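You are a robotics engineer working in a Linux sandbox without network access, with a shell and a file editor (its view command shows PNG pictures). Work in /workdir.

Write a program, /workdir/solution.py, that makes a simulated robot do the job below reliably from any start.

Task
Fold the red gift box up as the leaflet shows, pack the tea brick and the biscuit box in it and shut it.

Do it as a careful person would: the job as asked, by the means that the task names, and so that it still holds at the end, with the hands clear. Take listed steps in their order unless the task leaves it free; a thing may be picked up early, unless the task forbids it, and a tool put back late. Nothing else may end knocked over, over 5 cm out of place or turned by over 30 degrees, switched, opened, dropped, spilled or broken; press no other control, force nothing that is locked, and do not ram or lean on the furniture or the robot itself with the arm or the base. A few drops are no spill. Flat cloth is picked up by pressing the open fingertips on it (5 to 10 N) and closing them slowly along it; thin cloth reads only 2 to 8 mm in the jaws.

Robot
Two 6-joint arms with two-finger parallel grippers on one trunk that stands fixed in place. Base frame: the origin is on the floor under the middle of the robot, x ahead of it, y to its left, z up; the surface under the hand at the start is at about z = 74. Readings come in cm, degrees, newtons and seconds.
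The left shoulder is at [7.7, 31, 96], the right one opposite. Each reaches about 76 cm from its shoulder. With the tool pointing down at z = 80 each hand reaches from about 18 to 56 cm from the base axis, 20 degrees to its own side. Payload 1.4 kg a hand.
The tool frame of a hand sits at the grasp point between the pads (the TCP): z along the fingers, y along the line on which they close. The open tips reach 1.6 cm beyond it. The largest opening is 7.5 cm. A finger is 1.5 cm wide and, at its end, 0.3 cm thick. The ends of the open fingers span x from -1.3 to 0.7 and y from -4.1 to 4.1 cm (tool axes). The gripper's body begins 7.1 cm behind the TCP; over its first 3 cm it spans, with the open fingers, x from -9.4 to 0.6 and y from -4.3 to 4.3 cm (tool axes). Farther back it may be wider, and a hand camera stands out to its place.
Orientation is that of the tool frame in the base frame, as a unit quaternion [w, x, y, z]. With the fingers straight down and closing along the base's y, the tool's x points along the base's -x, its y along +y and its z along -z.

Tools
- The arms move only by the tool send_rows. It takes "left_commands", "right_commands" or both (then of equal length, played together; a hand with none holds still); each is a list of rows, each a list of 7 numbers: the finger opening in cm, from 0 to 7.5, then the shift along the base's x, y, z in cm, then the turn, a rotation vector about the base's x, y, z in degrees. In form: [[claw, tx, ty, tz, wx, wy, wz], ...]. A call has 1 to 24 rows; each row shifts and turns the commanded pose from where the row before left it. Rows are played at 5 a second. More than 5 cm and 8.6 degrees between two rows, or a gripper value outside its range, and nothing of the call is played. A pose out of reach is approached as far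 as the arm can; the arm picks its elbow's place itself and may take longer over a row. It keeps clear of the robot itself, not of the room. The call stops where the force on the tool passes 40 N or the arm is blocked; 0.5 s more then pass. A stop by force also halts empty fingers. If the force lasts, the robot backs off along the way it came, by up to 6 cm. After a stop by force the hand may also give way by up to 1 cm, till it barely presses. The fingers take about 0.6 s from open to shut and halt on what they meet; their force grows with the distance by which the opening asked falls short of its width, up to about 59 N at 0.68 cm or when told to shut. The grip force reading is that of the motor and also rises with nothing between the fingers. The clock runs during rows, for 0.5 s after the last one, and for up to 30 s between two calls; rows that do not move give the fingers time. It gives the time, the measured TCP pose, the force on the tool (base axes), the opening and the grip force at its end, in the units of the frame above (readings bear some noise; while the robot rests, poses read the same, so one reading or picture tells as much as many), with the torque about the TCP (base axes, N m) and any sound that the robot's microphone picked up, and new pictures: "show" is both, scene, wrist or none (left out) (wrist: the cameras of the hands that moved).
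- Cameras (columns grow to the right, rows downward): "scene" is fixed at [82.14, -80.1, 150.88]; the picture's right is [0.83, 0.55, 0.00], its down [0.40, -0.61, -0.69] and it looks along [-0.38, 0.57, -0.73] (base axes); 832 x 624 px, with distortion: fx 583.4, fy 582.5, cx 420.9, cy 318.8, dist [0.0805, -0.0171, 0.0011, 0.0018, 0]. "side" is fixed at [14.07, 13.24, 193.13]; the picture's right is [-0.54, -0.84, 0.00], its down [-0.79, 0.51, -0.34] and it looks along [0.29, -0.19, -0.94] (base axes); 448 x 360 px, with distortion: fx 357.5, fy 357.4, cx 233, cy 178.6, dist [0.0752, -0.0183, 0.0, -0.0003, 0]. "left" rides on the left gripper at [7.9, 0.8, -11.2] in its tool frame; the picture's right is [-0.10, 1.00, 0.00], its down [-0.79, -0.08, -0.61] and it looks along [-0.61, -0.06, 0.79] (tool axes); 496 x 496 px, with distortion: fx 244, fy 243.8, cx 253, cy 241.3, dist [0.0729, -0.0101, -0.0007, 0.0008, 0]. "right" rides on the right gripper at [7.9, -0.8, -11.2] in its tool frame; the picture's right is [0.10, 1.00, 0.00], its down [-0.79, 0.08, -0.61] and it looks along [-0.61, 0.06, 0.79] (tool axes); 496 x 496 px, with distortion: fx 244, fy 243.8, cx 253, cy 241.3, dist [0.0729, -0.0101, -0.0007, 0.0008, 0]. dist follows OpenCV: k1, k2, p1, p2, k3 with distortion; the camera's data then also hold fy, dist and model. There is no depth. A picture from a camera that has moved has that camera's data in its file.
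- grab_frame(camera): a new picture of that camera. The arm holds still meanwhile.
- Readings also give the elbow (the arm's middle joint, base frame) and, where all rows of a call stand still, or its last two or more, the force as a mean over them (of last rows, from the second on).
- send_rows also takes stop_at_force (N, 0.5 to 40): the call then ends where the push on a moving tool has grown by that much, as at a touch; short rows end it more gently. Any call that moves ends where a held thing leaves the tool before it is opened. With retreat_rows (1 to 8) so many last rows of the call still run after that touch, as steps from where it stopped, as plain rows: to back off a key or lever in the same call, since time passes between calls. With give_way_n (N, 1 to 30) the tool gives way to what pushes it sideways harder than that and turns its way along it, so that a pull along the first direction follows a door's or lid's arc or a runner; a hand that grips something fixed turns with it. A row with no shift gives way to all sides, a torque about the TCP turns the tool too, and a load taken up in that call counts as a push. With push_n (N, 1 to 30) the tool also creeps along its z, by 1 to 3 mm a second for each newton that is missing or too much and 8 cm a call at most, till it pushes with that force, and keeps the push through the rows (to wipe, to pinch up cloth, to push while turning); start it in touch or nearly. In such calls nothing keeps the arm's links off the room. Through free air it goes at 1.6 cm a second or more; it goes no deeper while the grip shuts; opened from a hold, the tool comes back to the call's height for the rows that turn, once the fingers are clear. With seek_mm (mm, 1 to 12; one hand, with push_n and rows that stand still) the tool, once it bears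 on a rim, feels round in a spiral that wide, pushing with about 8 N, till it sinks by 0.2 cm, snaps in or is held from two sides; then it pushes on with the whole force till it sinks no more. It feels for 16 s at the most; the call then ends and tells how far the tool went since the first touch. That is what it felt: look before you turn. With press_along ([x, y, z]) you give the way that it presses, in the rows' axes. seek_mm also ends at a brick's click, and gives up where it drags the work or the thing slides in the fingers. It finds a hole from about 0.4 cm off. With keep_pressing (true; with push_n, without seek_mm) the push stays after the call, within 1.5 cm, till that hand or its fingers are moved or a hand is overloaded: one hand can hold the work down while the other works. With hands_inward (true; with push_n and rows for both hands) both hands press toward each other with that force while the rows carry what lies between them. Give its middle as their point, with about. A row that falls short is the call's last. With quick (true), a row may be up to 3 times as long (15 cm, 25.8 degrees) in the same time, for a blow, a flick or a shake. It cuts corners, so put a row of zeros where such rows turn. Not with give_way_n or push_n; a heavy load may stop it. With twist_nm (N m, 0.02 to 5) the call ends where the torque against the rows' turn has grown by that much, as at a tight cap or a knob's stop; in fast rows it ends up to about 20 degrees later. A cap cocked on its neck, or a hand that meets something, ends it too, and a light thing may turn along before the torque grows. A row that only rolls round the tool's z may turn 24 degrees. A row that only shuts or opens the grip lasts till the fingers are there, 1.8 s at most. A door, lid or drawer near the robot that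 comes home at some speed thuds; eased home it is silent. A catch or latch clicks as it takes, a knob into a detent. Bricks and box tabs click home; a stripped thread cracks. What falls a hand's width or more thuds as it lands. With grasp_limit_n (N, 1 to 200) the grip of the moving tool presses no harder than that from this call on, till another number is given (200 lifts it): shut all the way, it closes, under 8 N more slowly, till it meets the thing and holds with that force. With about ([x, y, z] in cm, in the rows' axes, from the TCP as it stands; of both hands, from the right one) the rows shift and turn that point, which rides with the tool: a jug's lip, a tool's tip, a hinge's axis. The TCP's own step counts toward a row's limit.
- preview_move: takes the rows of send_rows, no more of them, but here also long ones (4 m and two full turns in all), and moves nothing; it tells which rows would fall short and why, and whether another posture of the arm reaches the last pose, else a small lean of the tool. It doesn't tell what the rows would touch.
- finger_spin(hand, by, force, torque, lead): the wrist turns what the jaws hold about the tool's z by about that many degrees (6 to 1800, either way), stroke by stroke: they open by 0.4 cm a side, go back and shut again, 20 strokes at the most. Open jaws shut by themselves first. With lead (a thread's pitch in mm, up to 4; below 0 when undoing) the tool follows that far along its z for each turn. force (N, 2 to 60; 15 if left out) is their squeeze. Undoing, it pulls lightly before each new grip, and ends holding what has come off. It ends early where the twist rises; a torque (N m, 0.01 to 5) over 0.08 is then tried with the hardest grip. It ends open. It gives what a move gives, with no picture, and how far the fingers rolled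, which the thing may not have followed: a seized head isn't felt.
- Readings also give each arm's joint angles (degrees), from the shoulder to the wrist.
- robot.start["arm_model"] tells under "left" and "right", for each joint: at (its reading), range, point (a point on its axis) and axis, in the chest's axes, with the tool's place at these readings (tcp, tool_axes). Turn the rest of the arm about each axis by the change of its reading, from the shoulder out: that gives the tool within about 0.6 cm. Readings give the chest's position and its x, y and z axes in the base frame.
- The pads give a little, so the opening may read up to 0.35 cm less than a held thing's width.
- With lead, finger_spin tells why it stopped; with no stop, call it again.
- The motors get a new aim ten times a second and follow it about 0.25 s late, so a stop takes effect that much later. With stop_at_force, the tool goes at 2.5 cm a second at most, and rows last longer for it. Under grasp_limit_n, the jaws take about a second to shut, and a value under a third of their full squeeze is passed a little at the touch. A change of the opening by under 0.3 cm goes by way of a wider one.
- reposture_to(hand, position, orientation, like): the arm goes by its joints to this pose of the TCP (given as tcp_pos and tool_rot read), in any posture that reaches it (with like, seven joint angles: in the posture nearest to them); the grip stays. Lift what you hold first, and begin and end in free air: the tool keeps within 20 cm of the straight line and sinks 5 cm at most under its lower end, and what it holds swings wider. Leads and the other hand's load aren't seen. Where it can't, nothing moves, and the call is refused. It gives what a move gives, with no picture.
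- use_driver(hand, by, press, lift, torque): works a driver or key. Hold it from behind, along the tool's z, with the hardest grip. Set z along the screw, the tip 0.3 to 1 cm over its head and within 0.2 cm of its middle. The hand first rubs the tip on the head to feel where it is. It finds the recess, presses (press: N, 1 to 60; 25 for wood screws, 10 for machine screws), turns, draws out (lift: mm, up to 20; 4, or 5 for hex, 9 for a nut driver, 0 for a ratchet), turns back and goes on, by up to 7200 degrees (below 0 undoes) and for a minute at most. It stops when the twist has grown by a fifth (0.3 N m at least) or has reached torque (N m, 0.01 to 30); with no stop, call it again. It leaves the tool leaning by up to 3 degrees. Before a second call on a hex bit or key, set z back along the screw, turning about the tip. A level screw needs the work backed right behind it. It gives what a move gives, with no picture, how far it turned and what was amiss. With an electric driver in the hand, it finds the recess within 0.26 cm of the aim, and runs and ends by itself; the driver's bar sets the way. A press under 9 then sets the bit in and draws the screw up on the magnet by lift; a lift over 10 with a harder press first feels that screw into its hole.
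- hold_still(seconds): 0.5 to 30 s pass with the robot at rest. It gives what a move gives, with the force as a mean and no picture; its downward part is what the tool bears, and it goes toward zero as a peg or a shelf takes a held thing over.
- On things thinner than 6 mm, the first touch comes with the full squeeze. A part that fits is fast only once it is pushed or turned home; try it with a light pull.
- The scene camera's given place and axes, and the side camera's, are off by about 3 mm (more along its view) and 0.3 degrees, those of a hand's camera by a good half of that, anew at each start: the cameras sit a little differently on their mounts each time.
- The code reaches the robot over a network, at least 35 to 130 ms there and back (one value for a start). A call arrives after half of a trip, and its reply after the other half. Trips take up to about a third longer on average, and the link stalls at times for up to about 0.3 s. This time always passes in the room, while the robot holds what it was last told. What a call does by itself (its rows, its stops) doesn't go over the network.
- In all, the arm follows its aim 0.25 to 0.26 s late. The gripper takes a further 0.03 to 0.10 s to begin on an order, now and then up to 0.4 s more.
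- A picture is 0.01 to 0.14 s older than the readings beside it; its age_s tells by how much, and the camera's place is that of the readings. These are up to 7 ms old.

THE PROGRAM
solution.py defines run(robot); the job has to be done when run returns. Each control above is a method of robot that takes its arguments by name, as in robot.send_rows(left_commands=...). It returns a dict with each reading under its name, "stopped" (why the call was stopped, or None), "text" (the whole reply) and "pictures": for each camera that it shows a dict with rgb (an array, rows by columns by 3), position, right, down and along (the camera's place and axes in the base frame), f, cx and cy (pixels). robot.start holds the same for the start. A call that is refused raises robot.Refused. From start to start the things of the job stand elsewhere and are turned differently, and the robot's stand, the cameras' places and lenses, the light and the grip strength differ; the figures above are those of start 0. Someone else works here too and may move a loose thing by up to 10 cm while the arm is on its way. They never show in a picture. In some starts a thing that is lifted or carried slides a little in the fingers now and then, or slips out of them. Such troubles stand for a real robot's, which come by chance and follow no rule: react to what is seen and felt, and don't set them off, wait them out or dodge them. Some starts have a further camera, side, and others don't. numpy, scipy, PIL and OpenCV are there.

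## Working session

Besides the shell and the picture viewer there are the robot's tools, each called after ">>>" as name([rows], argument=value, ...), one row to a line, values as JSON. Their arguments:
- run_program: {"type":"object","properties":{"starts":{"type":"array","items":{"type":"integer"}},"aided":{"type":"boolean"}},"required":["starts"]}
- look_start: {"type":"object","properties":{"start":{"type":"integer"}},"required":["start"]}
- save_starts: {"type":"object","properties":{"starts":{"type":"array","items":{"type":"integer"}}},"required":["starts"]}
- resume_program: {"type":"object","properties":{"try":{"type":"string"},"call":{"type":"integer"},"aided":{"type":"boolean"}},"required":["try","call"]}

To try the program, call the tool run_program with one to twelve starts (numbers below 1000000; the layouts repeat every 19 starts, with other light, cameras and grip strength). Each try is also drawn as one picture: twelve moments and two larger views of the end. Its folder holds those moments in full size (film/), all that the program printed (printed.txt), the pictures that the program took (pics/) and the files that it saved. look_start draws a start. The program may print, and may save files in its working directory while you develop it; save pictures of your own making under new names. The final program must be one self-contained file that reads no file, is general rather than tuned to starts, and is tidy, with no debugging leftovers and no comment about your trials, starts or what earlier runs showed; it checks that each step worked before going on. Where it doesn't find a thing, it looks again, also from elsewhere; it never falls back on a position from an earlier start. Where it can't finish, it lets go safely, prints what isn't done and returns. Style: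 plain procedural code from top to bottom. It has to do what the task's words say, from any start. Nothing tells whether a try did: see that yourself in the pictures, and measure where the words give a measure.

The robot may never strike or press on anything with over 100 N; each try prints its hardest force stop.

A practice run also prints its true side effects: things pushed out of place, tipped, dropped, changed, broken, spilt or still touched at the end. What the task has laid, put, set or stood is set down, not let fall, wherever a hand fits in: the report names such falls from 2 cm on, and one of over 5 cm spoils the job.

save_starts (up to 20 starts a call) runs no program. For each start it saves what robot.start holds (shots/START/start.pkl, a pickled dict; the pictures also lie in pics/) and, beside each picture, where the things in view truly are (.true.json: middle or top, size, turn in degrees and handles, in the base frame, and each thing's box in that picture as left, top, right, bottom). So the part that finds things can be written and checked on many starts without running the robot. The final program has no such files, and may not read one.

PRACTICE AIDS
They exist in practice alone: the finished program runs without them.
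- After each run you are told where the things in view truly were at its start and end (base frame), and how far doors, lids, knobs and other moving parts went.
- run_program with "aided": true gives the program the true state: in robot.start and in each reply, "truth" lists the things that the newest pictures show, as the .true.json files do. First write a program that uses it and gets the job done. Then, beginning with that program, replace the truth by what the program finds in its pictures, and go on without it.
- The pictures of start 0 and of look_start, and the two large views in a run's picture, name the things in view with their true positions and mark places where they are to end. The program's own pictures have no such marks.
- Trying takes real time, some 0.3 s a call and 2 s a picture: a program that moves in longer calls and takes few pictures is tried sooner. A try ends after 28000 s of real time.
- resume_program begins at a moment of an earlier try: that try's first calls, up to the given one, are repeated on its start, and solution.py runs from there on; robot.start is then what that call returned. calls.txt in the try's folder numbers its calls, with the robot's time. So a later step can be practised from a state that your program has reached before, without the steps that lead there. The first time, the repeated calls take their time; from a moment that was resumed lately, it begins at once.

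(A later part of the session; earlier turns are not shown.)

>>> run_program(starts=[21,22,23,27,32,36], aided=true)

```text
start 21: the program ran to its end; ended at 213 s after 112 calls; force stops 0; side effects: gift box front is still touched; picture: runs/060_start21/film.png
truly, at the start (base frame, cm): red gift box middle [28.6, -1.9, 74.1], turned -98.0 degrees; tea brick middle [54.2, 25.2, 75.0], turned 13.0 degrees; red gift box inside top [29.0, -1.9, 74.3], turned -98.0 degrees; biscuit box middle [41.6, -28.9, 74.9], turned -167.0 degrees; red gift box left outer wall middle [30.5, 11.1, 74.1], turned to -0.0 degrees (shut 90.0, open 0.0); red gift box left wall top middle [31.0, 14.6, 74.1], turned to 0.0 degrees (shut 90.0, open 0.0); red gift box left back ear middle [39.3, 8.8, 74.1], turned to 0.0 degrees (shut 90.0, open 0.0); red gift box left inner wall middle [31.5, 18.1, 74.1], turned to 0.0 degrees (shut 90.0, open 0.0); red gift box left front ear middle [21.4, 11.4, 74.1], turned to -0.0 degrees (shut 90.0, open 0.0); red gift box back wall middle [37.7, -3.2, 74.1], turned to -0.0 degrees (shut 90.0, open 0.0); red gift box front wall middle [19.6, -0.6, 74.1], turned to 0.0 degrees (shut 90.0, open 0.0); red gift box left lid wing middle [48.2, 6.5, 74.1], turned to 0.0 degrees (shut 90.0, open 0.0); red gift box right outer wall middle [26.8, -14.8, 74.1], turned to -0.0 degrees (shut 90.0, open 0.0); red gift box right wall top middle [26.3, -18.4, 74.1], turned to 0.0 degrees (shut 90.0, open 0.0); red gift box right back ear middle [35.8, -15.2, 74.1], turned to 0.0 degrees (shut 90.0, open 0.0); red gift box right inner wall middle [25.8, -21.9, 74.1], turned to 0.0 degrees (shut 90.0, open 0.0)
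truly, at the end (base frame, cm): red gift box middle [38.0, 11.4, 74.2], turned -91.0 degrees; tea brick middle [45.6, 47.1, 75.0], turned 0.0 degrees; red gift box inside top [38.4, 11.4, 74.3], turned -91.0 degrees; biscuit box middle [44.7, -42.8, 74.9], turned 180.0 degrees; red gift box front wall middle [28.8, 11.6, 74.1], turned to 0.0 degrees (shut 90.0, open 0.0); red gift box right front ear middle [28.8, -0.5, 74.2], turned to 0.1 degrees (shut 90.0, open 0.0); red gift box left front ear middle [29.1, 23.7, 74.2], turned to 0.0 degrees (shut 90.0, open 0.0); red gift box right outer wall middle [37.8, -1.7, 74.2], turned to 0.3 degrees (shut 90.0, open 0.0); red gift box right wall top middle [37.7, -5.2, 74.2], turned to 2.3 degrees (shut 90.0, open 0.0); red gift box left outer wall middle [38.2, 24.5, 74.2], turned to 0.1 degrees (shut 90.0, open 0.0); red gift box left inner wall middle [38.3, 31.5, 75.0], turned to 11.8 degrees (shut 90.0, open 0.0); red gift box back wall middle [47.1, 11.3, 74.2], turned to -0.0 degrees (shut 90.0, open 0.0); red gift box right back ear middle [46.8, 2.0, 76.8], turned to 93.3 degrees (shut 90.0, open 0.0); red gift box left wall top middle [38.2, 28.1, 74.2], turned to 3.1 degrees (shut 90.0, open 0.0); red gift box right inner wall middle [37.7, -8.7, 75.0], turned to 11.8 degrees (shut 90.0, open 0.0); red gift box left back ear middle [47.1, 20.7, 76.8], turned to 91.7 degrees (shut 90.0, open 0.0)
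truly, parts that move: red gift box left outer wall turns from 90 (shut) to 0 (open) degrees: -0 at the start, -0 to 2.7 on the way, 0.1 at the end; red gift box left wall top turns from 90 (shut) to 0 (open) degrees: 0 at the start, 0 to 16.3 on the way, 3.1 at the end; red gift box left back ear turns from 90 (shut) to 0 (open) degrees: 0 at the start, -0.1 to 169.9 on the way, 91.7 at the end; red gift box left inner wall turns from 90 (shut) to 0 (open) degrees: 0 at the start, 0 to 32 on the way, 11.8 at the end; red gift box left front ear turns from 90 (shut) to 0 (open) degrees: -0 at the start, -0 to -0 on the way, 0 at the end; red gift box back wall turns from 90 (shut) to 0 (open) degrees: -0 at the start, -0 to -0 on the way, -0 at the end; red gift box front wall turns from 90 (shut) to 0 (open) degrees: 0 at the start, 0 to 0 on the way, 0 at the end; red gift box left lid wing turns from 90 (shut) to 0 (open) degrees: 0 at the start, 0 to 0.1 on the way, 0.1 at the end
TROUBLE #112 row 2 (row 2: the arm would meet the robot's body; short by 0.3 cm and 0.0 degrees)

start 22: the program ran to its end; ended at 494 s after 236 calls; force stops 0; side effects: gift box left back ear is still touched; picture: runs/060_start22/film.png
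truly, at the start (base frame, cm): red gift box middle [35.1, -14.7, 74.1], turned -58.0 degrees; tea brick middle [51.1, 18.2, 75.0], turned -71.0 degrees; red gift box inside top [35.5, -14.5, 74.3], turned -58.0 degrees; biscuit box middle [43.1, -44.6, 74.9], turned -135.0 degrees; red gift box right front ear middle [33.9, -29.8, 74.1], turned to -0.0 degrees (shut 90.0, open 0.0); red gift box right inner wall middle [45.9, -31.8, 74.1], turned to 0.0 degrees (shut 90.0, open 0.0); red gift box right wall top middle [44.0, -28.8, 74.1], turned to 0.0 degrees (shut 90.0, open 0.0); red gift box front wall middle [27.4, -19.5, 74.1], turned to 0.0 degrees (shut 90.0, open 0.0); red gift box right outer wall middle [42.1, -25.8, 74.1], turned to -0.0 degrees (shut 90.0, open 0.0); red gift box left inner wall middle [24.4, 2.4, 74.1], turned to 0.0 degrees (shut 90.0, open 0.0); red gift box left lid wing middle [44.7, 4.4, 74.1], turned to 0.0 degrees (shut 90.0, open 0.0); red gift box left back ear middle [36.3, 0.4, 74.1], turned to 0.0 degrees (shut 90.0, open 0.0); red gift box left wall top middle [26.3, -0.6, 74.1], turned to 0.0 degrees (shut 90.0, open 0.0)
truly, at the end (base frame, cm): red gift box middle [37.3, 9.9, 74.1], turned -89.0 degrees; tea brick middle [46.1, 47.5, 75.0], turned 0.0 degrees; red gift box inside top [37.7, 9.9, 74.3], turned -89.0 degrees; biscuit box middle [45.3, -42.7, 74.9], turned 180.0 degrees; red gift box right front ear middle [33.9, 0.0, 77.6], turned to 81.9 degrees (shut 90.0, open 0.0); red gift box left back ear middle [40.5, 19.7, 77.4], turned to 85.9 degrees (shut 90.0, open 0.0); red gift box right outer wall middle [37.7, -3.2, 74.1], turned to -0.0 degrees (shut 90.0, open 0.0); red gift box left front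 ear middle [33.4, 19.3, 77.6], turned to 90.8 degrees (shut 90.0, open 0.0); red gift box right back ear middle [40.9, 0.6, 77.4], turned to 91.6 degrees (shut 90.0, open 0.0); red gift box left outer wall middle [37.0, 23.0, 74.2], turned to 0.1 degrees (shut 90.0, open 0.0); red gift box right wall top middle [37.8, -6.8, 74.2], turned to 0.5 degrees (shut 90.0, open 0.0); red gift box left wall top middle [36.9, 26.6, 74.2], turned to 0.5 degrees (shut 90.0, open 0.0); red gift box left lid wing middle [43.4, 21.2, 86.4], turned to 0.5 degrees (shut 90.0, open 0.0); red gift box back wall middle [43.3, 10.1, 77.4], turned to 88.0 degrees (shut 90.0, open 0.0); red gift box front wall middle [31.0, 9.8, 77.4], turned to 83.1 degrees (shut 90.0, open 0.0); red gift box right inner wall middle [37.8, -10.3, 74.2], turned to 0.5 degrees (shut 90.0, open 0.0)
truly, parts that move: red gift box right front ear turns from 90 (shut) to 0 (open) degrees: -0 at the start, -27.9 to 153.5 on the way, 81.9 at the end; red gift box right inner wall turns from 90 (shut) to 0 (open) degrees: 0 at the start, 0 to 12.7 on the way, 0.5 at the end; red gift box right wall top turns from 90 (shut) to 0 (open) degrees: 0 at the start, -0.8 to 12.8 on the way, 0.5 at the end; red gift box front wall turns from 90 (shut) to 0 (open) degrees: 0 at the start, 0 to 147 on the way, 83.1 at the end; red gift box right outer wall turns from 90 (shut) to 0 (open) degrees: -0 at the start, -0.1 to 2.7 on the way, -0 at the end; red gift box left inner wall turns from 90 (shut) to 0 (open) degrees: 0 at the start, -0.5 to 11.4 on the way, 0.1 at the end; red gift box left lid wing turns from 90 (shut) to 0 (open) degrees: 0 at the start, 0 to 0.5 on the way, 0.5 at the end; red gift box left back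 ear turns from 90 (shut) to 0 (open) degrees: 0 at the start, 0 to 169.6 on the way, 85.9 at the end
TROUBLE #236 the right wall's tabs did not click

start 23: the program ran to its end; ended at 736 s after 343 calls; force stops 0; side effects: none; picture: runs/060_start23/film.png
truly, at the start (base frame, cm): red gift box middle [38.5, -10.7, 74.1], turned -92.0 degrees; tea brick middle [53.0, 26.4, 75.0], turned 94.0 degrees; red gift box inside top [38.9, -10.7, 74.3], turned -92.0 degrees; biscuit box middle [55.5, -35.3, 74.9], turned 35.0 degrees; red gift box left front ear middle [29.8, 1.6, 74.1], turned to -0.0 degrees (shut 90.0, open 0.0); red gift box left inner wall middle [39.0, 9.5, 74.1], turned to 0.0 degrees (shut 90.0, open 0.0); red gift box left wall top middle [38.9, 5.9, 74.1], turned to 0.0 degrees (shut 90.0, open 0.0); red gift box left outer wall middle [38.8, 2.4, 74.1], turned to -0.0 degrees (shut 90.0, open 0.0); red gift box left back ear middle [47.8, 1.1, 74.1], turned to 0.0 degrees (shut 90.0, open 0.0); red gift box front wall middle [29.3, -10.5, 74.1], turned to 0.0 degrees (shut 90.0, open 0.0); red gift box back wall middle [47.6, -11.0, 74.1], turned to -0.0 degrees (shut 90.0, open 0.0); red gift box left lid wing middle [57.0, -0.1, 74.1], turned to 0.0 degrees (shut 90.0, open 0.0); red gift box right inner wall middle [37.9, -30.9, 74.1], turned to 0.0 degrees (shut 90.0, open 0.0); red gift box right wall top middle [38.0, -27.4, 74.1], turned to 0.0 degrees (shut 90.0, open 0.0); red gift box right front ear middle [29.1, -22.6, 74.1], turned to -0.0 degrees (shut 90.0, open 0.0); red gift box lid middle [56.6, -11.2, 74.1], turned to -0.0 degrees (shut 90.0, open 0.0)
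truly, at the end (base frame, cm): red gift box middle [38.0, 11.0, 74.1], turned -94.0 degrees; tea brick middle [38.3, 14.1, 75.3], turned 175.0 degrees; biscuit box middle [37.8, 7.1, 75.2], turned -4.0 degrees; red gift box right wall top middle [37.4, 1.5, 80.7], turned to 83.2 degrees (shut 90.0, open 0.0); red gift box left wall top middle [38.6, 20.5, 80.7], turned to 89.7 degrees (shut 90.0, open 0.0); red gift box right outer wall middle [37.3, 1.2, 77.4], turned to 89.6 degrees (shut 90.0, open 0.0); red gift box left front ear middle [35.3, 20.7, 77.3], turned to 89.5 degrees (shut 90.0, open 0.0); red gift box left outer wall middle [38.6, 20.8, 77.4], turned to 89.6 degrees (shut 90.0, open 0.0); red gift box right front ear middle [34.0, 1.7, 77.3], turned to 89.5 degrees (shut 90.0, open 0.0); red gift box right inner wall middle [37.4, 1.9, 77.5], turned to 96.1 degrees (shut 90.0, open 0.0); red gift box left inner wall middle [38.6, 20.1, 77.5], turned to 89.7 degrees (shut 90.0, open 0.0); red gift box right lid wing middle [38.3, 2.6, 78.0], turned to 98.2 degrees (shut 90.0, open 0.0); red gift box right back ear middle [40.9, 1.3, 77.5], turned to 89.5 degrees (shut 90.0, open 0.0); red gift box left lid wing middle [39.4, 19.3, 78.0], turned to 97.9 degrees (shut 90.0, open 0.0); red gift box left back ear middle [42.2, 20.3, 77.5], turned to 89.5 degrees (shut 90.0, open 0.0); red gift box lid middle [38.8, 11.0, 80.4], turned to 98.0 degrees (shut 90.0, open 0.0)
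truly, parts that move: red gift box left front ear turns from 90 (shut) to 0 (open) degrees: -0 at the start, -18.5 to 152.9 on the way, 89.5 at the end; red gift box left inner wall turns from 90 (shut) to 0 (open) degrees: 0 at the start, 0 to 108.8 on the way, 89.7 at the end; red gift box left wall top turns from 90 (shut) to 0 (open) degrees: 0 at the start, 0 to 97.3 on the way, 89.7 at the end; red gift box left outer wall turns from 90 (shut) to 0 (open) degrees: -0 at the start, -0.1 to 90.4 on the way, 89.6 at the end; red gift box left back ear turns from 90 (shut) to 0 (open) degrees: 0 at the start, 0 to 170.9 on the way, 89.5 at the end; red gift box front wall turns from 90 (shut) to 0 (open) degrees: 0 at the start, 0 to 143.1 on the way, 88.9 at the end; red gift box back wall turns from 90 (shut) to 0 (open) degrees: -0 at the start, -0.6 to 91.5 on the way, 84.3 at the end; red gift box left lid wing turns from 90 (shut) to 0 (open) degrees: 0 at the start, 0 to 172 on the way, 97.9 at the end
Rt=83.2 Lt=89.7 Ro=89.6 LFe=89.5 Lo=89.6 RFe=89.5 Ri=96.1 Li=89.7 Rw=98.2 RBe=89.5 Lw=97.9 LBe=89.5 lid=98.0

start 27: the program ran to its end; ended at 482 s after 237 calls; force stops 0; side effects: gift box left back ear is still touched; picture: runs/060_start27/film.png
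truly, at the start (base frame, cm): red gift box middle [43.5, 3.4, 74.1], turned -102.0 degrees; tea brick middle [53.3, 38.9, 75.0], turned 51.0 degrees; red gift box inside top [43.9, 3.3, 74.3], turned -102.0 degrees; biscuit box middle [63.0, -24.3, 74.9], turned -179.0 degrees; red gift box left front ear middle [37.1, 17.1, 74.1], turned to -0.0 degrees (shut 90.0, open 0.0); red gift box front wall middle [34.5, 5.2, 74.1], turned to 0.0 degrees (shut 90.0, open 0.0); red gift box left outer wall middle [46.1, 16.2, 74.1], turned to -0.0 degrees (shut 90.0, open 0.0); red gift box left wall top middle [46.9, 19.7, 74.1], turned to 0.0 degrees (shut 90.0, open 0.0); red gift box left inner wall middle [47.6, 23.1, 74.1], turned to 0.0 degrees (shut 90.0, open 0.0); red gift box right front ear middle [32.2, -6.7, 74.1], turned to -0.0 degrees (shut 90.0, open 0.0); red gift box left back ear middle [54.8, 13.4, 74.1], turned to 0.0 degrees (shut 90.0, open 0.0); red gift box back wall middle [52.5, 1.5, 74.1], turned to -0.0 degrees (shut 90.0, open 0.0); red gift box right outer wall middle [40.8, -9.5, 74.1], turned to -0.0 degrees (shut 90.0, open 0.0); red gift box right inner wall middle [39.4, -16.4, 74.1], turned to 0.0 degrees (shut 90.0, open 0.0); red gift box right wall top middle [40.1, -13.0, 74.1], turned to 0.0 degrees (shut 90.0, open 0.0); red gift box right back ear middle [49.8, -10.3, 74.1], turned to 0.0 degrees (shut 90.0, open 0.0)
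truly, at the end (base frame, cm): red gift box middle [37.5, 10.8, 74.1], turned -90.0 degrees; tea brick middle [45.6, 47.2, 75.0], turned 0.0 degrees; red gift box inside top [37.9, 10.8, 74.3], turned -90.0 degrees; biscuit box middle [45.2, -42.6, 74.9], turned 180.0 degrees; red gift box left back ear middle [40.8, 20.3, 77.3], turned to 89.6 degrees (shut 90.0, open 0.0); red gift box right front ear middle [33.5, 1.2, 77.7], turned to 86.8 degrees (shut 90.0, open 0.0); red gift box right outer wall middle [37.4, -2.2, 74.9], turned to 13.0 degrees (shut 90.0, open 0.0); red gift box right back ear middle [40.8, 1.1, 77.3], turned to 86.6 degrees (shut 90.0, open 0.0); red gift box left front ear middle [33.6, 20.3, 77.7], turned to 90.5 degrees (shut 90.0, open 0.0); red gift box left outer wall middle [37.5, 23.9, 74.2], turned to 0.0 degrees (shut 90.0, open 0.0); red gift box right inner wall middle [37.4, -4.9, 79.3], turned to 42.4 degrees (shut 90.0, open 0.0); red gift box right wall top middle [37.4, -5.5, 75.9], turned to 48.8 degrees (shut 90.0, open 0.0); red gift box left wall top middle [37.5, 27.5, 74.2], turned to 3.7 degrees (shut 90.0, open 0.0); red gift box left lid wing middle [43.6, 21.9, 86.5], turned to 0.5 degrees (shut 90.0, open 0.0); red gift box back wall middle [43.4, 10.8, 77.4], turned to 89.2 degrees (shut 90.0, open 0.0); red gift box left inner wall middle [37.5, 30.9, 75.0], turned to 11.5 degrees (shut 90.0, open 0.0)
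truly, parts that move: red gift box left front ear turns from 90 (shut) to 0 (open) degrees: -0 at the start, -29.5 to 154 on the way, 90.5 at the end; red gift box front wall turns from 90 (shut) to 0 (open) degrees: 0 at the start, 0 to 147.4 on the way, 87.9 at the end; red gift box left outer wall turns from 90 (shut) to 0 (open) degrees: -0 at the start, -0.1 to 2.8 on the way, 0 at the end; red gift box left wall top turns from 90 (shut) to 0 (open) degrees: 0 at the start, 0 to 17.1 on the way, 3.7 at the end; red gift box left inner wall turns from 90 (shut) to 0 (open) degrees: 0 at the start, 0 to 32 on the way, 11.5 at the end; red gift box right front ear turns from 90 (shut) to 0 (open) degrees: -0 at the start, -29.5 to 153.6 on the way, 86.8 at the end; red gift box left back ear turns from 90 (shut) to 0 (open) degrees: 0 at the start, -0.1 to 171.9 on the way, 89.6 at the end; red gift box back wall turns from 90 (shut) to 0 (open) degrees: -0 at the start, -0.3 to 92.3 on the way, 89.2 at the end
TROUBLE #237 the right wall's tabs did not click

start 32: the program ran to its end; ended at 483 s after 236 calls; force stops 0; side effects: gift box left back ear is still touched; gift box right inner is still touched; picture: runs/060_start32/film.png
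truly, at the start (base frame, cm): red gift box middle [36.5, 3.5, 74.1], turned -63.0 degrees; tea brick middle [64.1, 23.3, 75.0], turned 131.0 degrees; red gift box inside top [36.8, 3.7, 74.3], turned -63.0 degrees; biscuit box middle [43.3, -32.0, 74.9], turned 141.0 degrees; red gift box left outer wall middle [30.6, 15.2, 74.1], turned to -0.0 degrees (shut 90.0, open 0.0); red gift box left wall top middle [28.9, 18.4, 74.1], turned to 0.0 degrees (shut 90.0, open 0.0); red gift box left inner wall middle [27.3, 21.6, 74.1], turned to 0.0 degrees (shut 90.0, open 0.0); red gift box left front ear middle [22.9, 10.3, 74.1], turned to -0.0 degrees (shut 90.0, open 0.0); red gift box left back ear middle [39.0, 18.4, 74.1], turned to 0.0 degrees (shut 90.0, open 0.0); red gift box front wall middle [28.3, -0.6, 74.1], turned to 0.0 degrees (shut 90.0, open 0.0); red gift box back wall middle [44.6, 7.7, 74.1], turned to -0.0 degrees (shut 90.0, open 0.0); red gift box left lid wing middle [47.7, 21.7, 74.1], turned to 0.0 degrees (shut 90.0, open 0.0); red gift box lid middle [52.7, 11.7, 74.1], turned to -0.0 degrees (shut 90.0, open 0.0); red gift box right outer wall middle [42.4, -8.2, 74.1], turned to -0.0 degrees (shut 90.0, open 0.0); red gift box right front ear middle [33.9, -11.3, 74.1], turned to -0.0 degrees (shut 90.0, open 0.0); red gift box right back ear middle [50.0, -3.2, 74.1], turned to 0.0 degrees (shut 90.0, open 0.0)
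truly, at the end (base frame, cm): red gift box middle [37.3, 12.2, 74.1], turned -91.0 degrees; tea brick middle [46.0, 47.9, 75.0], turned -180.0 degrees; red gift box inside top [37.7, 12.2, 74.3], turned -91.0 degrees; biscuit box middle [45.1, -42.2, 74.9], turned -180.0 degrees; red gift box left back ear middle [40.8, 21.6, 77.3], turned to 91.0 degrees (shut 90.0, open 0.0); red gift box right front ear middle [33.1, 2.1, 77.7], turned to 74.2 degrees (shut 90.0, open 0.0); red gift box right outer wall middle [37.2, -0.8, 74.7], turned to 10.1 degrees (shut 90.0, open 0.0); red gift box right back ear middle [40.6, 2.8, 77.3], turned to 92.2 degrees (shut 90.0, open 0.0); red gift box right inner wall middle [37.1, -3.8, 79.0], turned to 43.0 degrees (shut 90.0, open 0.0); red gift box left front ear middle [33.5, 21.7, 77.8], turned to 90.8 degrees (shut 90.0, open 0.0); red gift box right wall top middle [37.1, -4.2, 75.6], turned to 47.0 degrees (shut 90.0, open 0.0); red gift box left outer wall middle [37.5, 25.3, 74.2], turned to 0.1 degrees (shut 90.0, open 0.0); red gift box left wall top middle [37.6, 28.9, 74.2], turned to 3.4 degrees (shut 90.0, open 0.0); red gift box left lid wing middle [43.6, 23.2, 86.5], turned to 0.5 degrees (shut 90.0, open 0.0); red gift box back wall middle [43.3, 12.1, 77.4], turned to 88.8 degrees (shut 90.0, open 0.0); red gift box left inner wall middle [37.6, 32.3, 75.0], turned to 11.6 degrees (shut 90.0, open 0.0)
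truly, parts that move: red gift box left outer wall turns from 90 (shut) to 0 (open) degrees: -0 at the start, -0.2 to 2.7 on the way, 0.1 at the end; red gift box left wall top turns from 90 (shut) to 0 (open) degrees: 0 at the start, 0 to 16.7 on the way, 3.4 at the end; red gift box left inner wall turns from 90 (shut) to 0 (open) degrees: 0 at the start, 0 to 31.9 on the way, 11.6 at the end; red gift box left front ear turns from 90 (shut) to 0 (open) degrees: -0 at the start, -27.9 to 153.4 on the way, 90.8 at the end; red gift box left back ear turns from 90 (shut) to 0 (open) degrees: 0 at the start, -0.1 to 170.7 on the way, 91 at the end; red gift box front wall turns from 90 (shut) to 0 (open) degrees: 0 at the start, 0 to 146.8 on the way, 79.8 at the end; red gift box back wall turns from 90 (shut) to 0 (open) degrees: -0 at the start, -0.6 to 92.3 on the way, 88.8 at the end; red gift box left lid wing turns from 90 (shut) to 0 (open) degrees: 0 at the start, 0 to 0.6 on the way, 0.5 at the end
TROUBLE #236 the right wall's tabs did not click

start 36: the program ran to its end; ended at 504 s after 244 calls; force stops 1, the hardest at 40 N; side effects: gift box left back ear is still touched; gift box right inner is still touched; picture: runs/060_start36/film.png
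truly, at the start (base frame, cm): red gift box middle [40.6, 3.0, 74.1], turned -60.0 degrees; tea brick middle [52.3, 37.4, 75.0], turned 82.0 degrees; red gift box inside top [41.0, 3.2, 74.3], turned -60.0 degrees; biscuit box middle [48.9, -27.9, 74.9], turned 1.0 degrees; red gift box right front ear middle [38.8, -12.0, 74.1], turned to -0.0 degrees (shut 90.0, open 0.0); red gift box front wall middle [32.7, -1.6, 74.1], turned to 0.0 degrees (shut 90.0, open 0.0); red gift box right outer wall middle [47.1, -8.4, 74.1], turned to -0.0 degrees (shut 90.0, open 0.0); red gift box right wall top middle [48.9, -11.5, 74.1], turned to 0.0 degrees (shut 90.0, open 0.0); red gift box left wall top middle [32.3, 17.4, 74.1], turned to 0.0 degrees (shut 90.0, open 0.0); red gift box left outer wall middle [34.1, 14.3, 74.1], turned to -0.0 degrees (shut 90.0, open 0.0); red gift box left inner wall middle [30.5, 20.5, 74.1], turned to 0.0 degrees (shut 90.0, open 0.0); red gift box left front ear middle [26.7, 9.0, 74.1], turned to -0.0 degrees (shut 90.0, open 0.0); red gift box right inner wall middle [50.7, -14.5, 74.1], turned to 0.0 degrees (shut 90.0, open 0.0); red gift box left back ear middle [42.4, 18.0, 74.1], turned to 0.0 degrees (shut 90.0, open 0.0); red gift box right back ear middle [54.5, -3.0, 74.1], turned to 0.0 degrees (shut 90.0, open 0.0); red gift box back wall middle [48.6, 7.5, 74.1], turned to -0.0 degrees (shut 90.0, open 0.0)
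truly, at the end (base frame, cm): red gift box middle [38.2, 10.7, 74.2], turned -87.0 degrees; tea brick middle [44.7, 47.5, 75.0], turned 1.0 degrees; red gift box inside top [38.6, 10.7, 74.3], turned -87.0 degrees; biscuit box middle [45.6, -42.3, 74.9], turned 0.0 degrees; red gift box left back ear middle [40.9, 20.4, 77.3], turned to 88.8 degrees (shut 90.0, open 0.0); red gift box right inner wall middle [38.7, 1.1, 80.6], turned to 74.8 degrees (shut 90.0, open 0.0); red gift box right wall top middle [38.8, -2.1, 80.2], turned to 42.9 degrees (shut 90.0, open 0.0); red gift box left outer wall middle [37.5, 23.7, 74.2], turned to 0.5 degrees (shut 90.0, open 0.0); red gift box left front ear middle [33.8, 19.9, 77.7], turned to 90.9 degrees (shut 90.0, open 0.0); red gift box right outer wall middle [38.8, -0.7, 77.0], turned to 61.7 degrees (shut 90.0, open 0.0); red gift box right back ear middle [42.2, 2.6, 77.3], turned to 118.9 degrees (shut 90.0, open 0.0); red gift box right lid wing middle [44.8, -0.1, 86.4], turned to 0.4 degrees (shut 90.0, open 0.0); red gift box left wall top middle [37.3, 27.3, 74.2], turned to 2.8 degrees (shut 90.0, open 0.0); red gift box left lid wing middle [43.6, 22.1, 86.5], turned to 0.0 degrees (shut 90.0, open 0.0); red gift box right front ear middle [31.1, -1.5, 77.0], turned to -28.3 degrees (shut 90.0, open 0.0); red gift box back wall middle [44.1, 11.0, 77.4], turned to 89.4 degrees (shut 90.0, open 0.0)
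truly, parts that move: red gift box right front ear turns from 90 (shut) to 0 (open) degrees: -0 at the start, -54.2 to 0.2 on the way, -28.3 at the end; red gift box front wall turns from 90 (shut) to 0 (open) degrees: 0 at the start, 0 to 153.8 on the way, 76.1 at the end; red gift box right outer wall turns from 90 (shut) to 0 (open) degrees: -0 at the start, -0.1 to 90 on the way, 61.7 at the end; red gift box right wall top turns from 90 (shut) to 0 (open) degrees: 0 at the start, 0 to 85.3 on the way, 42.9 at the end; red gift box left wall top turns from 90 (shut) to 0 (open) degrees: 0 at the start, 0 to 16.2 on the way, 2.8 at the end; red gift box left outer wall turns from 90 (shut) to 0 (open) degrees: -0 at the start, -0.1 to 2.7 on the way, 0.5 at the end; red gift box left inner wall turns from 90 (shut) to 0 (open) degrees: 0 at the start, -0.1 to 32 on the way, 11.6 at the end; red gift box left front ear turns from 90 (shut) to 0 (open) degrees: -0 at the start, -54.2 to 153.9 on the way, 90.9 at the end
TROUBLE #244 stopped in row 2 (right hand): the force on the tool passed its limit at 40 N (the readings are from after the stop); the commanded pose is now the measured one
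```

```bash
cd /workdir/runs; for s in 22; do awk '/== pry sides/,/== back ear left/' 060_start$s/log.txt | cut -c1-150; done; for s in 21 23 27 32 36; do echo $s; awk '/== pry sides/,/== back ear left/' 060_start$s/log.txt | grep pry | awk '{printf "%s/%s ", $2,$3}'; echo; done; tail -5 060_start21/log.txt
```

```text
== pry sides #56 t=123
   pry 8.8 8.4 Li=1 Rt=1 Lt=1 Ro=3 Lo=3 LBe=1 
   pry 17.1 18.3 Li=5 Ri=6 Lt=5 Rt=6 Lo=3 Ro=3 LBe=1 
   pry 24.6 26.4 Li=11 Ri=13 Lt=11 Rt=13 LBe=1 
   pry 28.5 42.4 LBe=1 
#67 look 0.93 [38.3 10.5 -0.6] ([38.4, 10.9], -1.0, 0) Lt 3/-1 Rt 3/-1
== pry ears #67 t=138
   pry 8.7 5.6 RBe=4 LBe=8 
   pry 18.0 15.9 RBe=15 LBe=18 
   pry 27.3 28.6 LBe=27 RBe=28 
   pry 34.1 39.9 LBe=34 RBe=39 
#78 look 0.89 [38.4 10.5 -1.1] ([38.4, 10.8], -1.0, 0) LBe 14/13 RBe 16/16
== back ear left #78 t=154
21
pry/sides 9.1/8.6 17.0/17.9 25.6/26.6 33.3/34.3 42.4/44.9 47.1/46.0 pry/ears 6.7/6.3 19.4/17.8 27.1/26.8 34.9/38.5 
23
pry/sides 7.2/7.6 16.5/17.5 24.1/26.4 32.7/34.3 41.6/44.4 48.4/46.6 pry/ears 6.2/3.8 17.4/16.3 27.4/24.0 32.9/38.7 
27
pry/sides 6.1/10.2 16.0/17.8 23.5/26.3 32.0/32.8 39.8/44.7 48.0/46.6 pry/ears 5.6/4.5 16.3/23.9 24.8/24.1 31.8/32.9 34.4/40.6 
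32
pry/sides 8.0/7.7 16.6/17.6 24.3/25.7 32.6/35.2 41.7/45.4 47.9/44.6 pry/ears 3.6/5.2 17.0/15.9 26.2/29.9 33.1/36.3 
36
pry/sides 8.3/11.5 15.7/18.4 23.9/25.8 32.3/33.8 41.2/42.8 47.3/48.0 pry/ears 4.5/9.1 17.1/16.9 25.8/26.3 32.0/30.3 36.7/42.4 
#97 look 0.91 [38.3 11.5 -0.7] ([38.0, 11.4], -1.0, 0) LBe 94/92 Lt 16/3 Li 1/12 RBe 15/15 Rt 14/2 Ri 0/12
== back ear right #97 t=181
#108 look 0.91 [38.3 11.5 -0.7] ([38.0, 11.4], -1.0, 0) LBe 94/92 Lt 16/3 Li 1/12 RBe 95/93 Rt 14/2 Ri 0/12
== loosen #108 t=205
TROUBLE row 2 (row 2: the arm would meet the robot's body; short by 0.3 cm and 0.0 degrees)
```

```bash
cd /workdir/runs; for s in 23 27 32 36; do echo "#### $s"; awk '/== front$/,/== roll left/' 060_start$s/log.txt | grep -v "^ #.* l \[" | sed 's/Lt[= ][0-9/]* //; s/Li[= ][0-9/]* //; s/L[BF]e[= ][0-9/]* //g' | cut -c1-175; done
```

```text
#### 23
#### 27
#### 32
#### 36
```

```bash
cd /workdir/runs; for s in 23 27 32 36; do echo "#### $s"; awk '/== front #/,/== roll left/' 060_start$s/log.txt | grep -v "^ #.* l \[" | sed 's/Lt[= ][0-9/]* //; s/Li[= ][0-9/]* //; s/L[BF]e[= ][0-9/]* //g' | cut -c1-165 | head -36; done
```

```text
#### 23
== front #116 t=228
#137 look 0.77 [39.1 10.7 -0.9] ([38.8, 10.6], -1.0, 0) F 85/85 LFe -0/-7 RFe -0/-7 RBe 94/92 Rt 15/4 Ri 1/11
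== front ear left #137 t=266
   twisted Rt=4 RFe=-7 Ri=11 F=91 RBe=92 
#150 look 0.82 [38.8 10.9  0.2] ([38.5, 10.8], 0.0, 0) F 86/85 RFe -0/-7 RBe 94/92 Rt 15/4 Ri 1/11
== front ear right #150 t=311
   twisted RFe=153 F=91 Rt=4 RBe=92 Ri=11 
#163 look 0.85 [38.2 10.6 -1.6] ([37.9, 10.5], -2.0, 0) F 87/86 RFe 87/91 RBe 94/92 Rt 15/4 Ri 1/11
== back wall #163 t=355
   free RFe=91 F=86 RBe=92 B=24 Rt=4 
   eased grip_ear 934 left [ 13.  83.  14. 102.  90.  11.] 4.2
   eased grip_ear 935 left [13. 77. 27. 93. 90. 11.] 2.1
   eased grip_ear 935 left [ 13.  83.  14. 102.  90.  11.] 4.2
   free RFe=91 F=85 RBe=92 B=45 Rt=4 
#187 look 0.76 [38.  10.7  0.1] ([37.7, 10.7], 0.0, 0) F 86/? B 45/? RFe 87/91 RBe 94/92 Rt 15/4 Ri 1/11
== bend #187 t=405
 #196 r [-1.3 -7.9  8.9] [-0.1  0.6 -0.2] [-0.  4. -5.] F [-3. -4.  4.] g0.00 Ri=30 Rt=29 F=85 RFe=101 Ro=91 RBe=98 B=45 Li=12
 #197 r [-1.2 -6.4  9. ] [-0.1 -0.6 -0.5] [-0.  1. -3.] F [-1. -5.  5.] g0.00 Ri=31 Rt=32 F=85 RFe=121 Ro=92 RBe=101 B=45 Li=12
#201 look 0.75 [38.  10.7  0.1] ([37.7, 10.7], 0.0, 0) F 86/? B 45/? RFe 86/92 RBe 94/92 Ro 51/51 Rt 15/16 Ri 15/15
#208 look 0.55 [37.8 10.6  1.5] ([37.6, 10.5], 1.0, 0) F 86/85 B 89/89 RFe 86/? RBe 94/? Ro 51/? Rt 15/16 Ri 15/15
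== roll right #208 t=444
 #211 r [-0.4 -8.   3.5] [-0.   0.2  0.3] [ 0.  1. -2.] F [-1. -5.  3.] g3.93 Ri=42 Rt=94 Ro=90 B=89
   ! heard click, click
 #216 r [-0.4 -9.5  1.7] [0.1 0.3 0.5] [  0.   0. -15.] F [-2.  0. 16.] g0.93 Ri=100 Ro=90 Rt=81 B=89
 #217 r [-0.2 -9.7  1.7] [-0.2 -0.  -0.4] [ 0.  0. -3.] F [-1. -2.  2.] g1.34 Ro=90 Ri=99 Rt=82 B=89
 #220 r [-0.4 -9.4  7.1] [-0.2 -0.2 -0.3] [  0.   0. -14.] F [-1. -1. 18.] g0.00 Rt=82 Ri=98 Ro=90 B=89
#227 look 0.72 [38.1 10.7  1.1] ([37.7, 10.7], 1.0, 0) F 86/86 B 88/88 LBe 93/? Lt 15/? RFe 85/90 RBe 94/90 Ro 89/90 Rt 90/82 Ri 90/98
== roll left #227 t=484
#### 27
== front #115 t=216
#136 look 0.72 [38.8 10.8  0.3] ([38.8, 11.0], 0.0, 0) F 78/88 LFe -0/-14 RFe -0/-14 RBe 95/93 Rt 13/3 Ri 0/11
== front ear left #136 t=254
   twisted Rt=3 F=90 Ri=11 RFe=-14 RBe=93 
#149 look 0.82 [38.2 11.1  2.2] ([38.2, 11.2], 2.0, 0) F 82/88 RFe -0/-14 RBe 95/93 Rt 13/3 Ri 0/11
== front ear right #149 t=298
   twisted RFe=154 F=90 Rt=3 RBe=92 Ri=11 
#162 look 0.87 [37.5 10.8 -0.2] ([37.5, 10.9], 0.0, 0) F 82/88 RFe 88/91 RBe 95/92 Rt 13/3 Ri 1/11
== back wall #162 t=342
   free RFe=91 F=88 RBe=92 B=25 Rt=3 
   free RFe=91 F=88 RBe=92 B=46 Rt=3 
#186 look 0.80 [37.6 10.8 -0.6] ([37.5, 11.0], 0.0, 0) F 82/? B 46/? RFe 87/91 RBe 94/92 Rt 13/3 Ri 1/11
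== bend #186 t=391
 #195 r [-1.3 -7.9  8.9] [-0.1  0.5 -0.3] [-0.  4. -5.] F [-0. -3.  5.] g0.02 Ri=31 Rt=29 F=88 RFe=91 Ro=90 RBe=97 B=46 Li=12
 #196 r [-1.2 -6.4  9. ] [-0.2 -0.8 -0.6] [ 0.  1. -3.] F [-1. -4.  3.] g0.02 Ri=32 Rt=31 F=88 RFe=100 Ro=91 RBe=98 B=46 Li=12
#200 look 0.77 [37.6 10.8 -0.6] ([37.5, 11.0], 0.0, 0) F 82/? B 46/? RFe 88/92 RBe 94/93 Ro 50/50 Rt 14/15 Ri 16/16
#207 look 0.49 [37.6 10.7 -0.3] ([37.5, 10.8], 0.0, 0) F 82/88 B 90/89 RFe 88/? RBe 94/? Ro 50/? Rt 14/15 Ri 16/16
== roll right #207 t=429
 #210 r [-0.4 -8.   3.5] [-0.3  0.2  0. ] [-0.  1. -2.] F [-2. -2.  3.] g3.93 Ri=38 Rt=99 Ro=90 B=89
 #215 r [-0.4 -9.5  1.7] [-0.4  0.7  0.6] [  0.   0. -15.] F [-4. -1. 20.] g1.61 Ri=92 Ro=90 Rt=77 B=89
 #216 r [-0.2 -9.7  1.7] [-0.3  0.2  0.9] [ 0.  0. -3.] F [-3. -5. 11.] g1.61 Ri=93 Ro=90 Rt=76 B=89
 #219 r [-0.4 -9.5  7.1] [-0.7 -0.3 -0.7] [  0.   0. -14.] F [-3. -0. 17.] g0.02 Ri=53 Rt=63 Ro=57 B=89
 #223 r [-0.4 -9.5  1.7] [-0.2 -1.  -1.4] [  0.   0. -15.] F [ 1. -0. 15.] g0.88 Ri=87 Rt=96 B=89
 #224 r [-0.6 -9.4  1.7] [ 0.1 -0.1 -0.8] [ 0.  0. -3.] F [ 2.  2. -0.] g1.27 Ri=88 Ro=2 Rt=96 B=89
 #227 r [-0.4 -9.5  7.1] [-3.7 -3.7 -5.1] [  0.   0. -14.] F [-1.  0.  2.] g0.00 Ri=43 Ro=8 Rt=50 B=89
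 #231 r [-0.4 -9.5  1.7] [-0.7 -0.2 -1.7] [  0.   0. -15.] F [ 1.  0. 13.] g0.87 Rt=49 Ri=43 B=89
 #232 r [-0.5 -9.4  1.7] [-0.3 -0.2 -1.1] [ 0.  0. -3.] F [ 1.  2. -1.] g1.28 Ro=7 Rt=49 Ri=43 B=89
 #235 r [-0.4 -9.5  7.1] [-3.8 -3.8 -5.2] [  0.   0. -14.] F [ 0. -1.  0.] g0.00 Ri=42 Ro=13 Rt=49 B=89
TROUBLE the right wall's tabs did not click
#### 32
== front #114 t=218
#135 look 0.77 [38.5 11.2 -0.9] ([38.7, 11.6], -1.0, 0) F 89/87 LFe -0/-13 RFe -0/-13 RBe 95/93 Rt 14/4 Ri 1/10
== front ear left #135 t=256
   twisted Rt=4 F=91 RFe=-13 Ri=10 RBe=92 
#148 look 0.82 [37.9 11.4  1.2] ([38.1, 11.9], 1.0, 0) F 90/88 RFe -0/-13 RBe 95/92 Rt 14/4 Ri 1/10
== front ear right #148 t=300
   twisted RFe=153 F=91 Rt=4 RBe=92 Ri=10 
#161 look 0.90 [37.3 11.2 -0.9] ([37.4, 11.6], -1.0, 0) F 90/88 RFe 89/91 RBe 95/92 Rt 13/4 Ri 1/10
== back wall #161 t=344
   free RFe=91 F=88 RBe=92 B=25 Rt=4 
   free RFe=91 F=88 RBe=92 B=46 Rt=4 
#185 look 0.77 [37.4 11.2 -0.9] ([37.5, 11.6], -1.0, 0) F 90/? B 46/? RFe 89/91 RBe 95/92 Rt 13/4 Ri 1/10
== bend #185 t=392
 #194 r [-1.3 -7.9  8.9] [-0.   0.4 -0.2] [ 0.  4. -5.] F [-1. -3.  4.] g0.00 Ri=28 Rt=31 RFe=91 F=88 Ro=90 RBe=97 B=46 Li=12
 #195 r [-1.2 -6.4  9. ] [-0.1 -0.9 -0.5] [ 0.  1. -3.] F [-3. -7.  7.] g0.00 Ri=28 Rt=35 RFe=97 Ro=91 F=88 RBe=99 B=46 Li=12
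#199 look 0.80 [37.3 11.3 -0.9] ([37.5, 11.7], -1.0, 0) F 90/? B 46/? RFe 90/92 RBe 95/93 Ro 50/50 Rt 15/18 Ri 18/14
#206 look 0.61 [37.  11.2 -0.5] ([37.1, 11.7], 0.0, 0) F 90/88 B 88/88 RFe 90/? RBe 95/? Ro 49/? Rt 15/17 Ri 18/14
== roll right #206 t=430
 #209 r [-0.4 -8.   3.5] [-0.1  0.3  0.4] [-0.  1. -2.] F [-2. -3.  3.] g3.94 Ri=35 Rt=99 Ro=90 B=88
 #214 r [-0.4 -9.5  1.7] [-0.1  0.6  1.1] [  0.   0. -15.] F [-3. -2. 22.] g1.43 Ri=97 Ro=90 Rt=74 B=88
 #215 r [-0.2 -9.7  1.7] [-0.   0.1  1.3] [ 0.  0. -3.] F [-4. -6. 10.] g1.46 Ri=98 Ro=90 Rt=74 B=88
 #218 r [-0.4 -9.5  7.1] [-0.6 -0.6 -0.4] [  0.   0. -14.] F [-2.  1. 19.] g0.01 Ri=56 Rt=62 Ro=51 B=88
 #222 r [-0.4 -9.5  1.7] [-0.3 -0.9 -1.1] [  0.   0. -15.] F [ 1. -0. 17.] g0.82 Ri=88 Rt=95 B=89
 #223 r [-0.6 -9.3  1.7] [ 0.   0.1 -0.6] [ 0.  0. -3.] F [ 2.  2. -0.] g1.33 Ri=88 Ro=4 Rt=95 B=89
 #226 r [-0.4 -9.5  7.1] [-3.3 -3.4 -4.9] [  0.   0. -14.] F [-2. -2.  1.] g0.00 Ri=46 Ro=9 Rt=50 B=89
 #230 r [-0.4 -9.5  1.7] [-0.6 -0.4 -1.4] [  0.   0. -15.] F [ 1.  1. 14.] g0.77 Rt=49 Ri=45 B=89
 #231 r [-0.6 -9.3  1.7] [-0.4 -0.3 -1. ] [ 0.  0. -3.] F [ 1.  2. -1.] g1.23 Ro=5 Rt=49 Ri=45 B=89
 #234 r [-0.4 -9.5  7.1] [-3.5 -3.5 -5.1] [  0.   0. -14.] F [0. 1. 2.] g0.00 Ri=43 Ro=10 Rt=47 B=89
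TROUBLE the right wall's tabs did not click
#### 36
== front #136 t=255
#157 look 0.76 [38.4 10.2 -1.6] ([38.8, 10.6], -1.0, 0) F 94/91 LFe 0/-28 RFe -0/-28 RBe 97/95 Rt 13/3 Ri 1/11
== front ear left #157 t=294
   twisted Rt=3 F=92 Ri=11 RFe=-28 RBe=95 
#170 look 0.83 [37.7 10.4  0.9] ([38.1, 10.8], 1.0, 0) F 94/92 RFe -0/-28 RBe 97/95 Rt 13/3 Ri 1/11
== front ear right #170 t=339
   twisted RFe=-24 F=80 Rt=3 RBe=95 Ri=11 
#183 look 0.76 [37.7 10.4  0.9] ([38.1, 10.8], 1.0, 0) F 92/80 RFe 88/-24 RBe 97/95 Rt 13/3 Ri 1/11
== back wall #183 t=383
   free F=80 RFe=-24 RBe=95 B=26 Rt=3 
   free F=80 RBe=95 RFe=-24 B=46 Rt=3 
#207 look 0.61 [37.7 10.5  0.9] ([38.1, 10.8], 1.0, 0) F 92/? B 46/? RFe 88/-24 RBe 97/95 Rt 13/3 Ri 1/11
== bend #207 t=432
 #216 r [-1.3 -7.9  8.9] [-0.1  0.3 -0.5] [-0.  4. -5.] F [-1. -3.  3.] g0.01 Ri=31 Rt=47 Ro=82 F=79 RFe=-32 RBe=95 B=46 Li=12
 #217 r [-1.2 -6.4  9. ] [-0.1 -0.9 -0.7] [ 0.  1. -3.] F [-3. -6.  4.] g0.01 Ri=31 Rt=48 Ro=83 F=79 RFe=-32 RBe=97 B=46 Li=12
#221 look 0.63 [37.7 10.5  1. ] ([38.1, 10.7], 1.0, 0) F 85/? B 46/? RFe 90/-28 RBe 97/95 Ro 45/46 Rt 20/25 Ri 22/15
#228 look 0.50 [37.4 10.3  1.4] ([37.8, 10.6], 2.0, 0) F 85/80 B 89/89 RFe 90/? RBe 97/? Ro 45/? Rt 20/25 Ri 22/15
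== roll right #228 t=472
 #231 r [-0.4 -8.   3.5] [-0.  -0.2  0.3] [-0.  1. -2.] F [-1. -3.  5.] g3.91 Ri=68 Rt=74 Ro=87 B=90
 #237 r [-0.4 -9.5  1.7] [-0.6 -0.1 -0.5] [  0.   0. -15.] F [ 2.  3. 12.] g0.86 Ro=90 Ri=111 Rt=70 B=90
 #238 r [-0.4 -9.5  1.7] [-0.3 -0.1 -0.2] [ 0.  0. -3.] F [-1.  0. -0.] g1.28 Ro=90 Ri=110 Rt=69 B=90
 #241 r [-0.4 -9.5  7.1] [-0.6 -0.8 -0.4] [  0.   0. -14.] F [-0.  1. 18.] g0.02 Rt=75 Ri=38 Ro=79 B=89
TROUBLE stopped in row 2 (right hand): the force on the tool passed its limit at 40 N (the readings are from after the stop); the commanded pose is now the measured 
```

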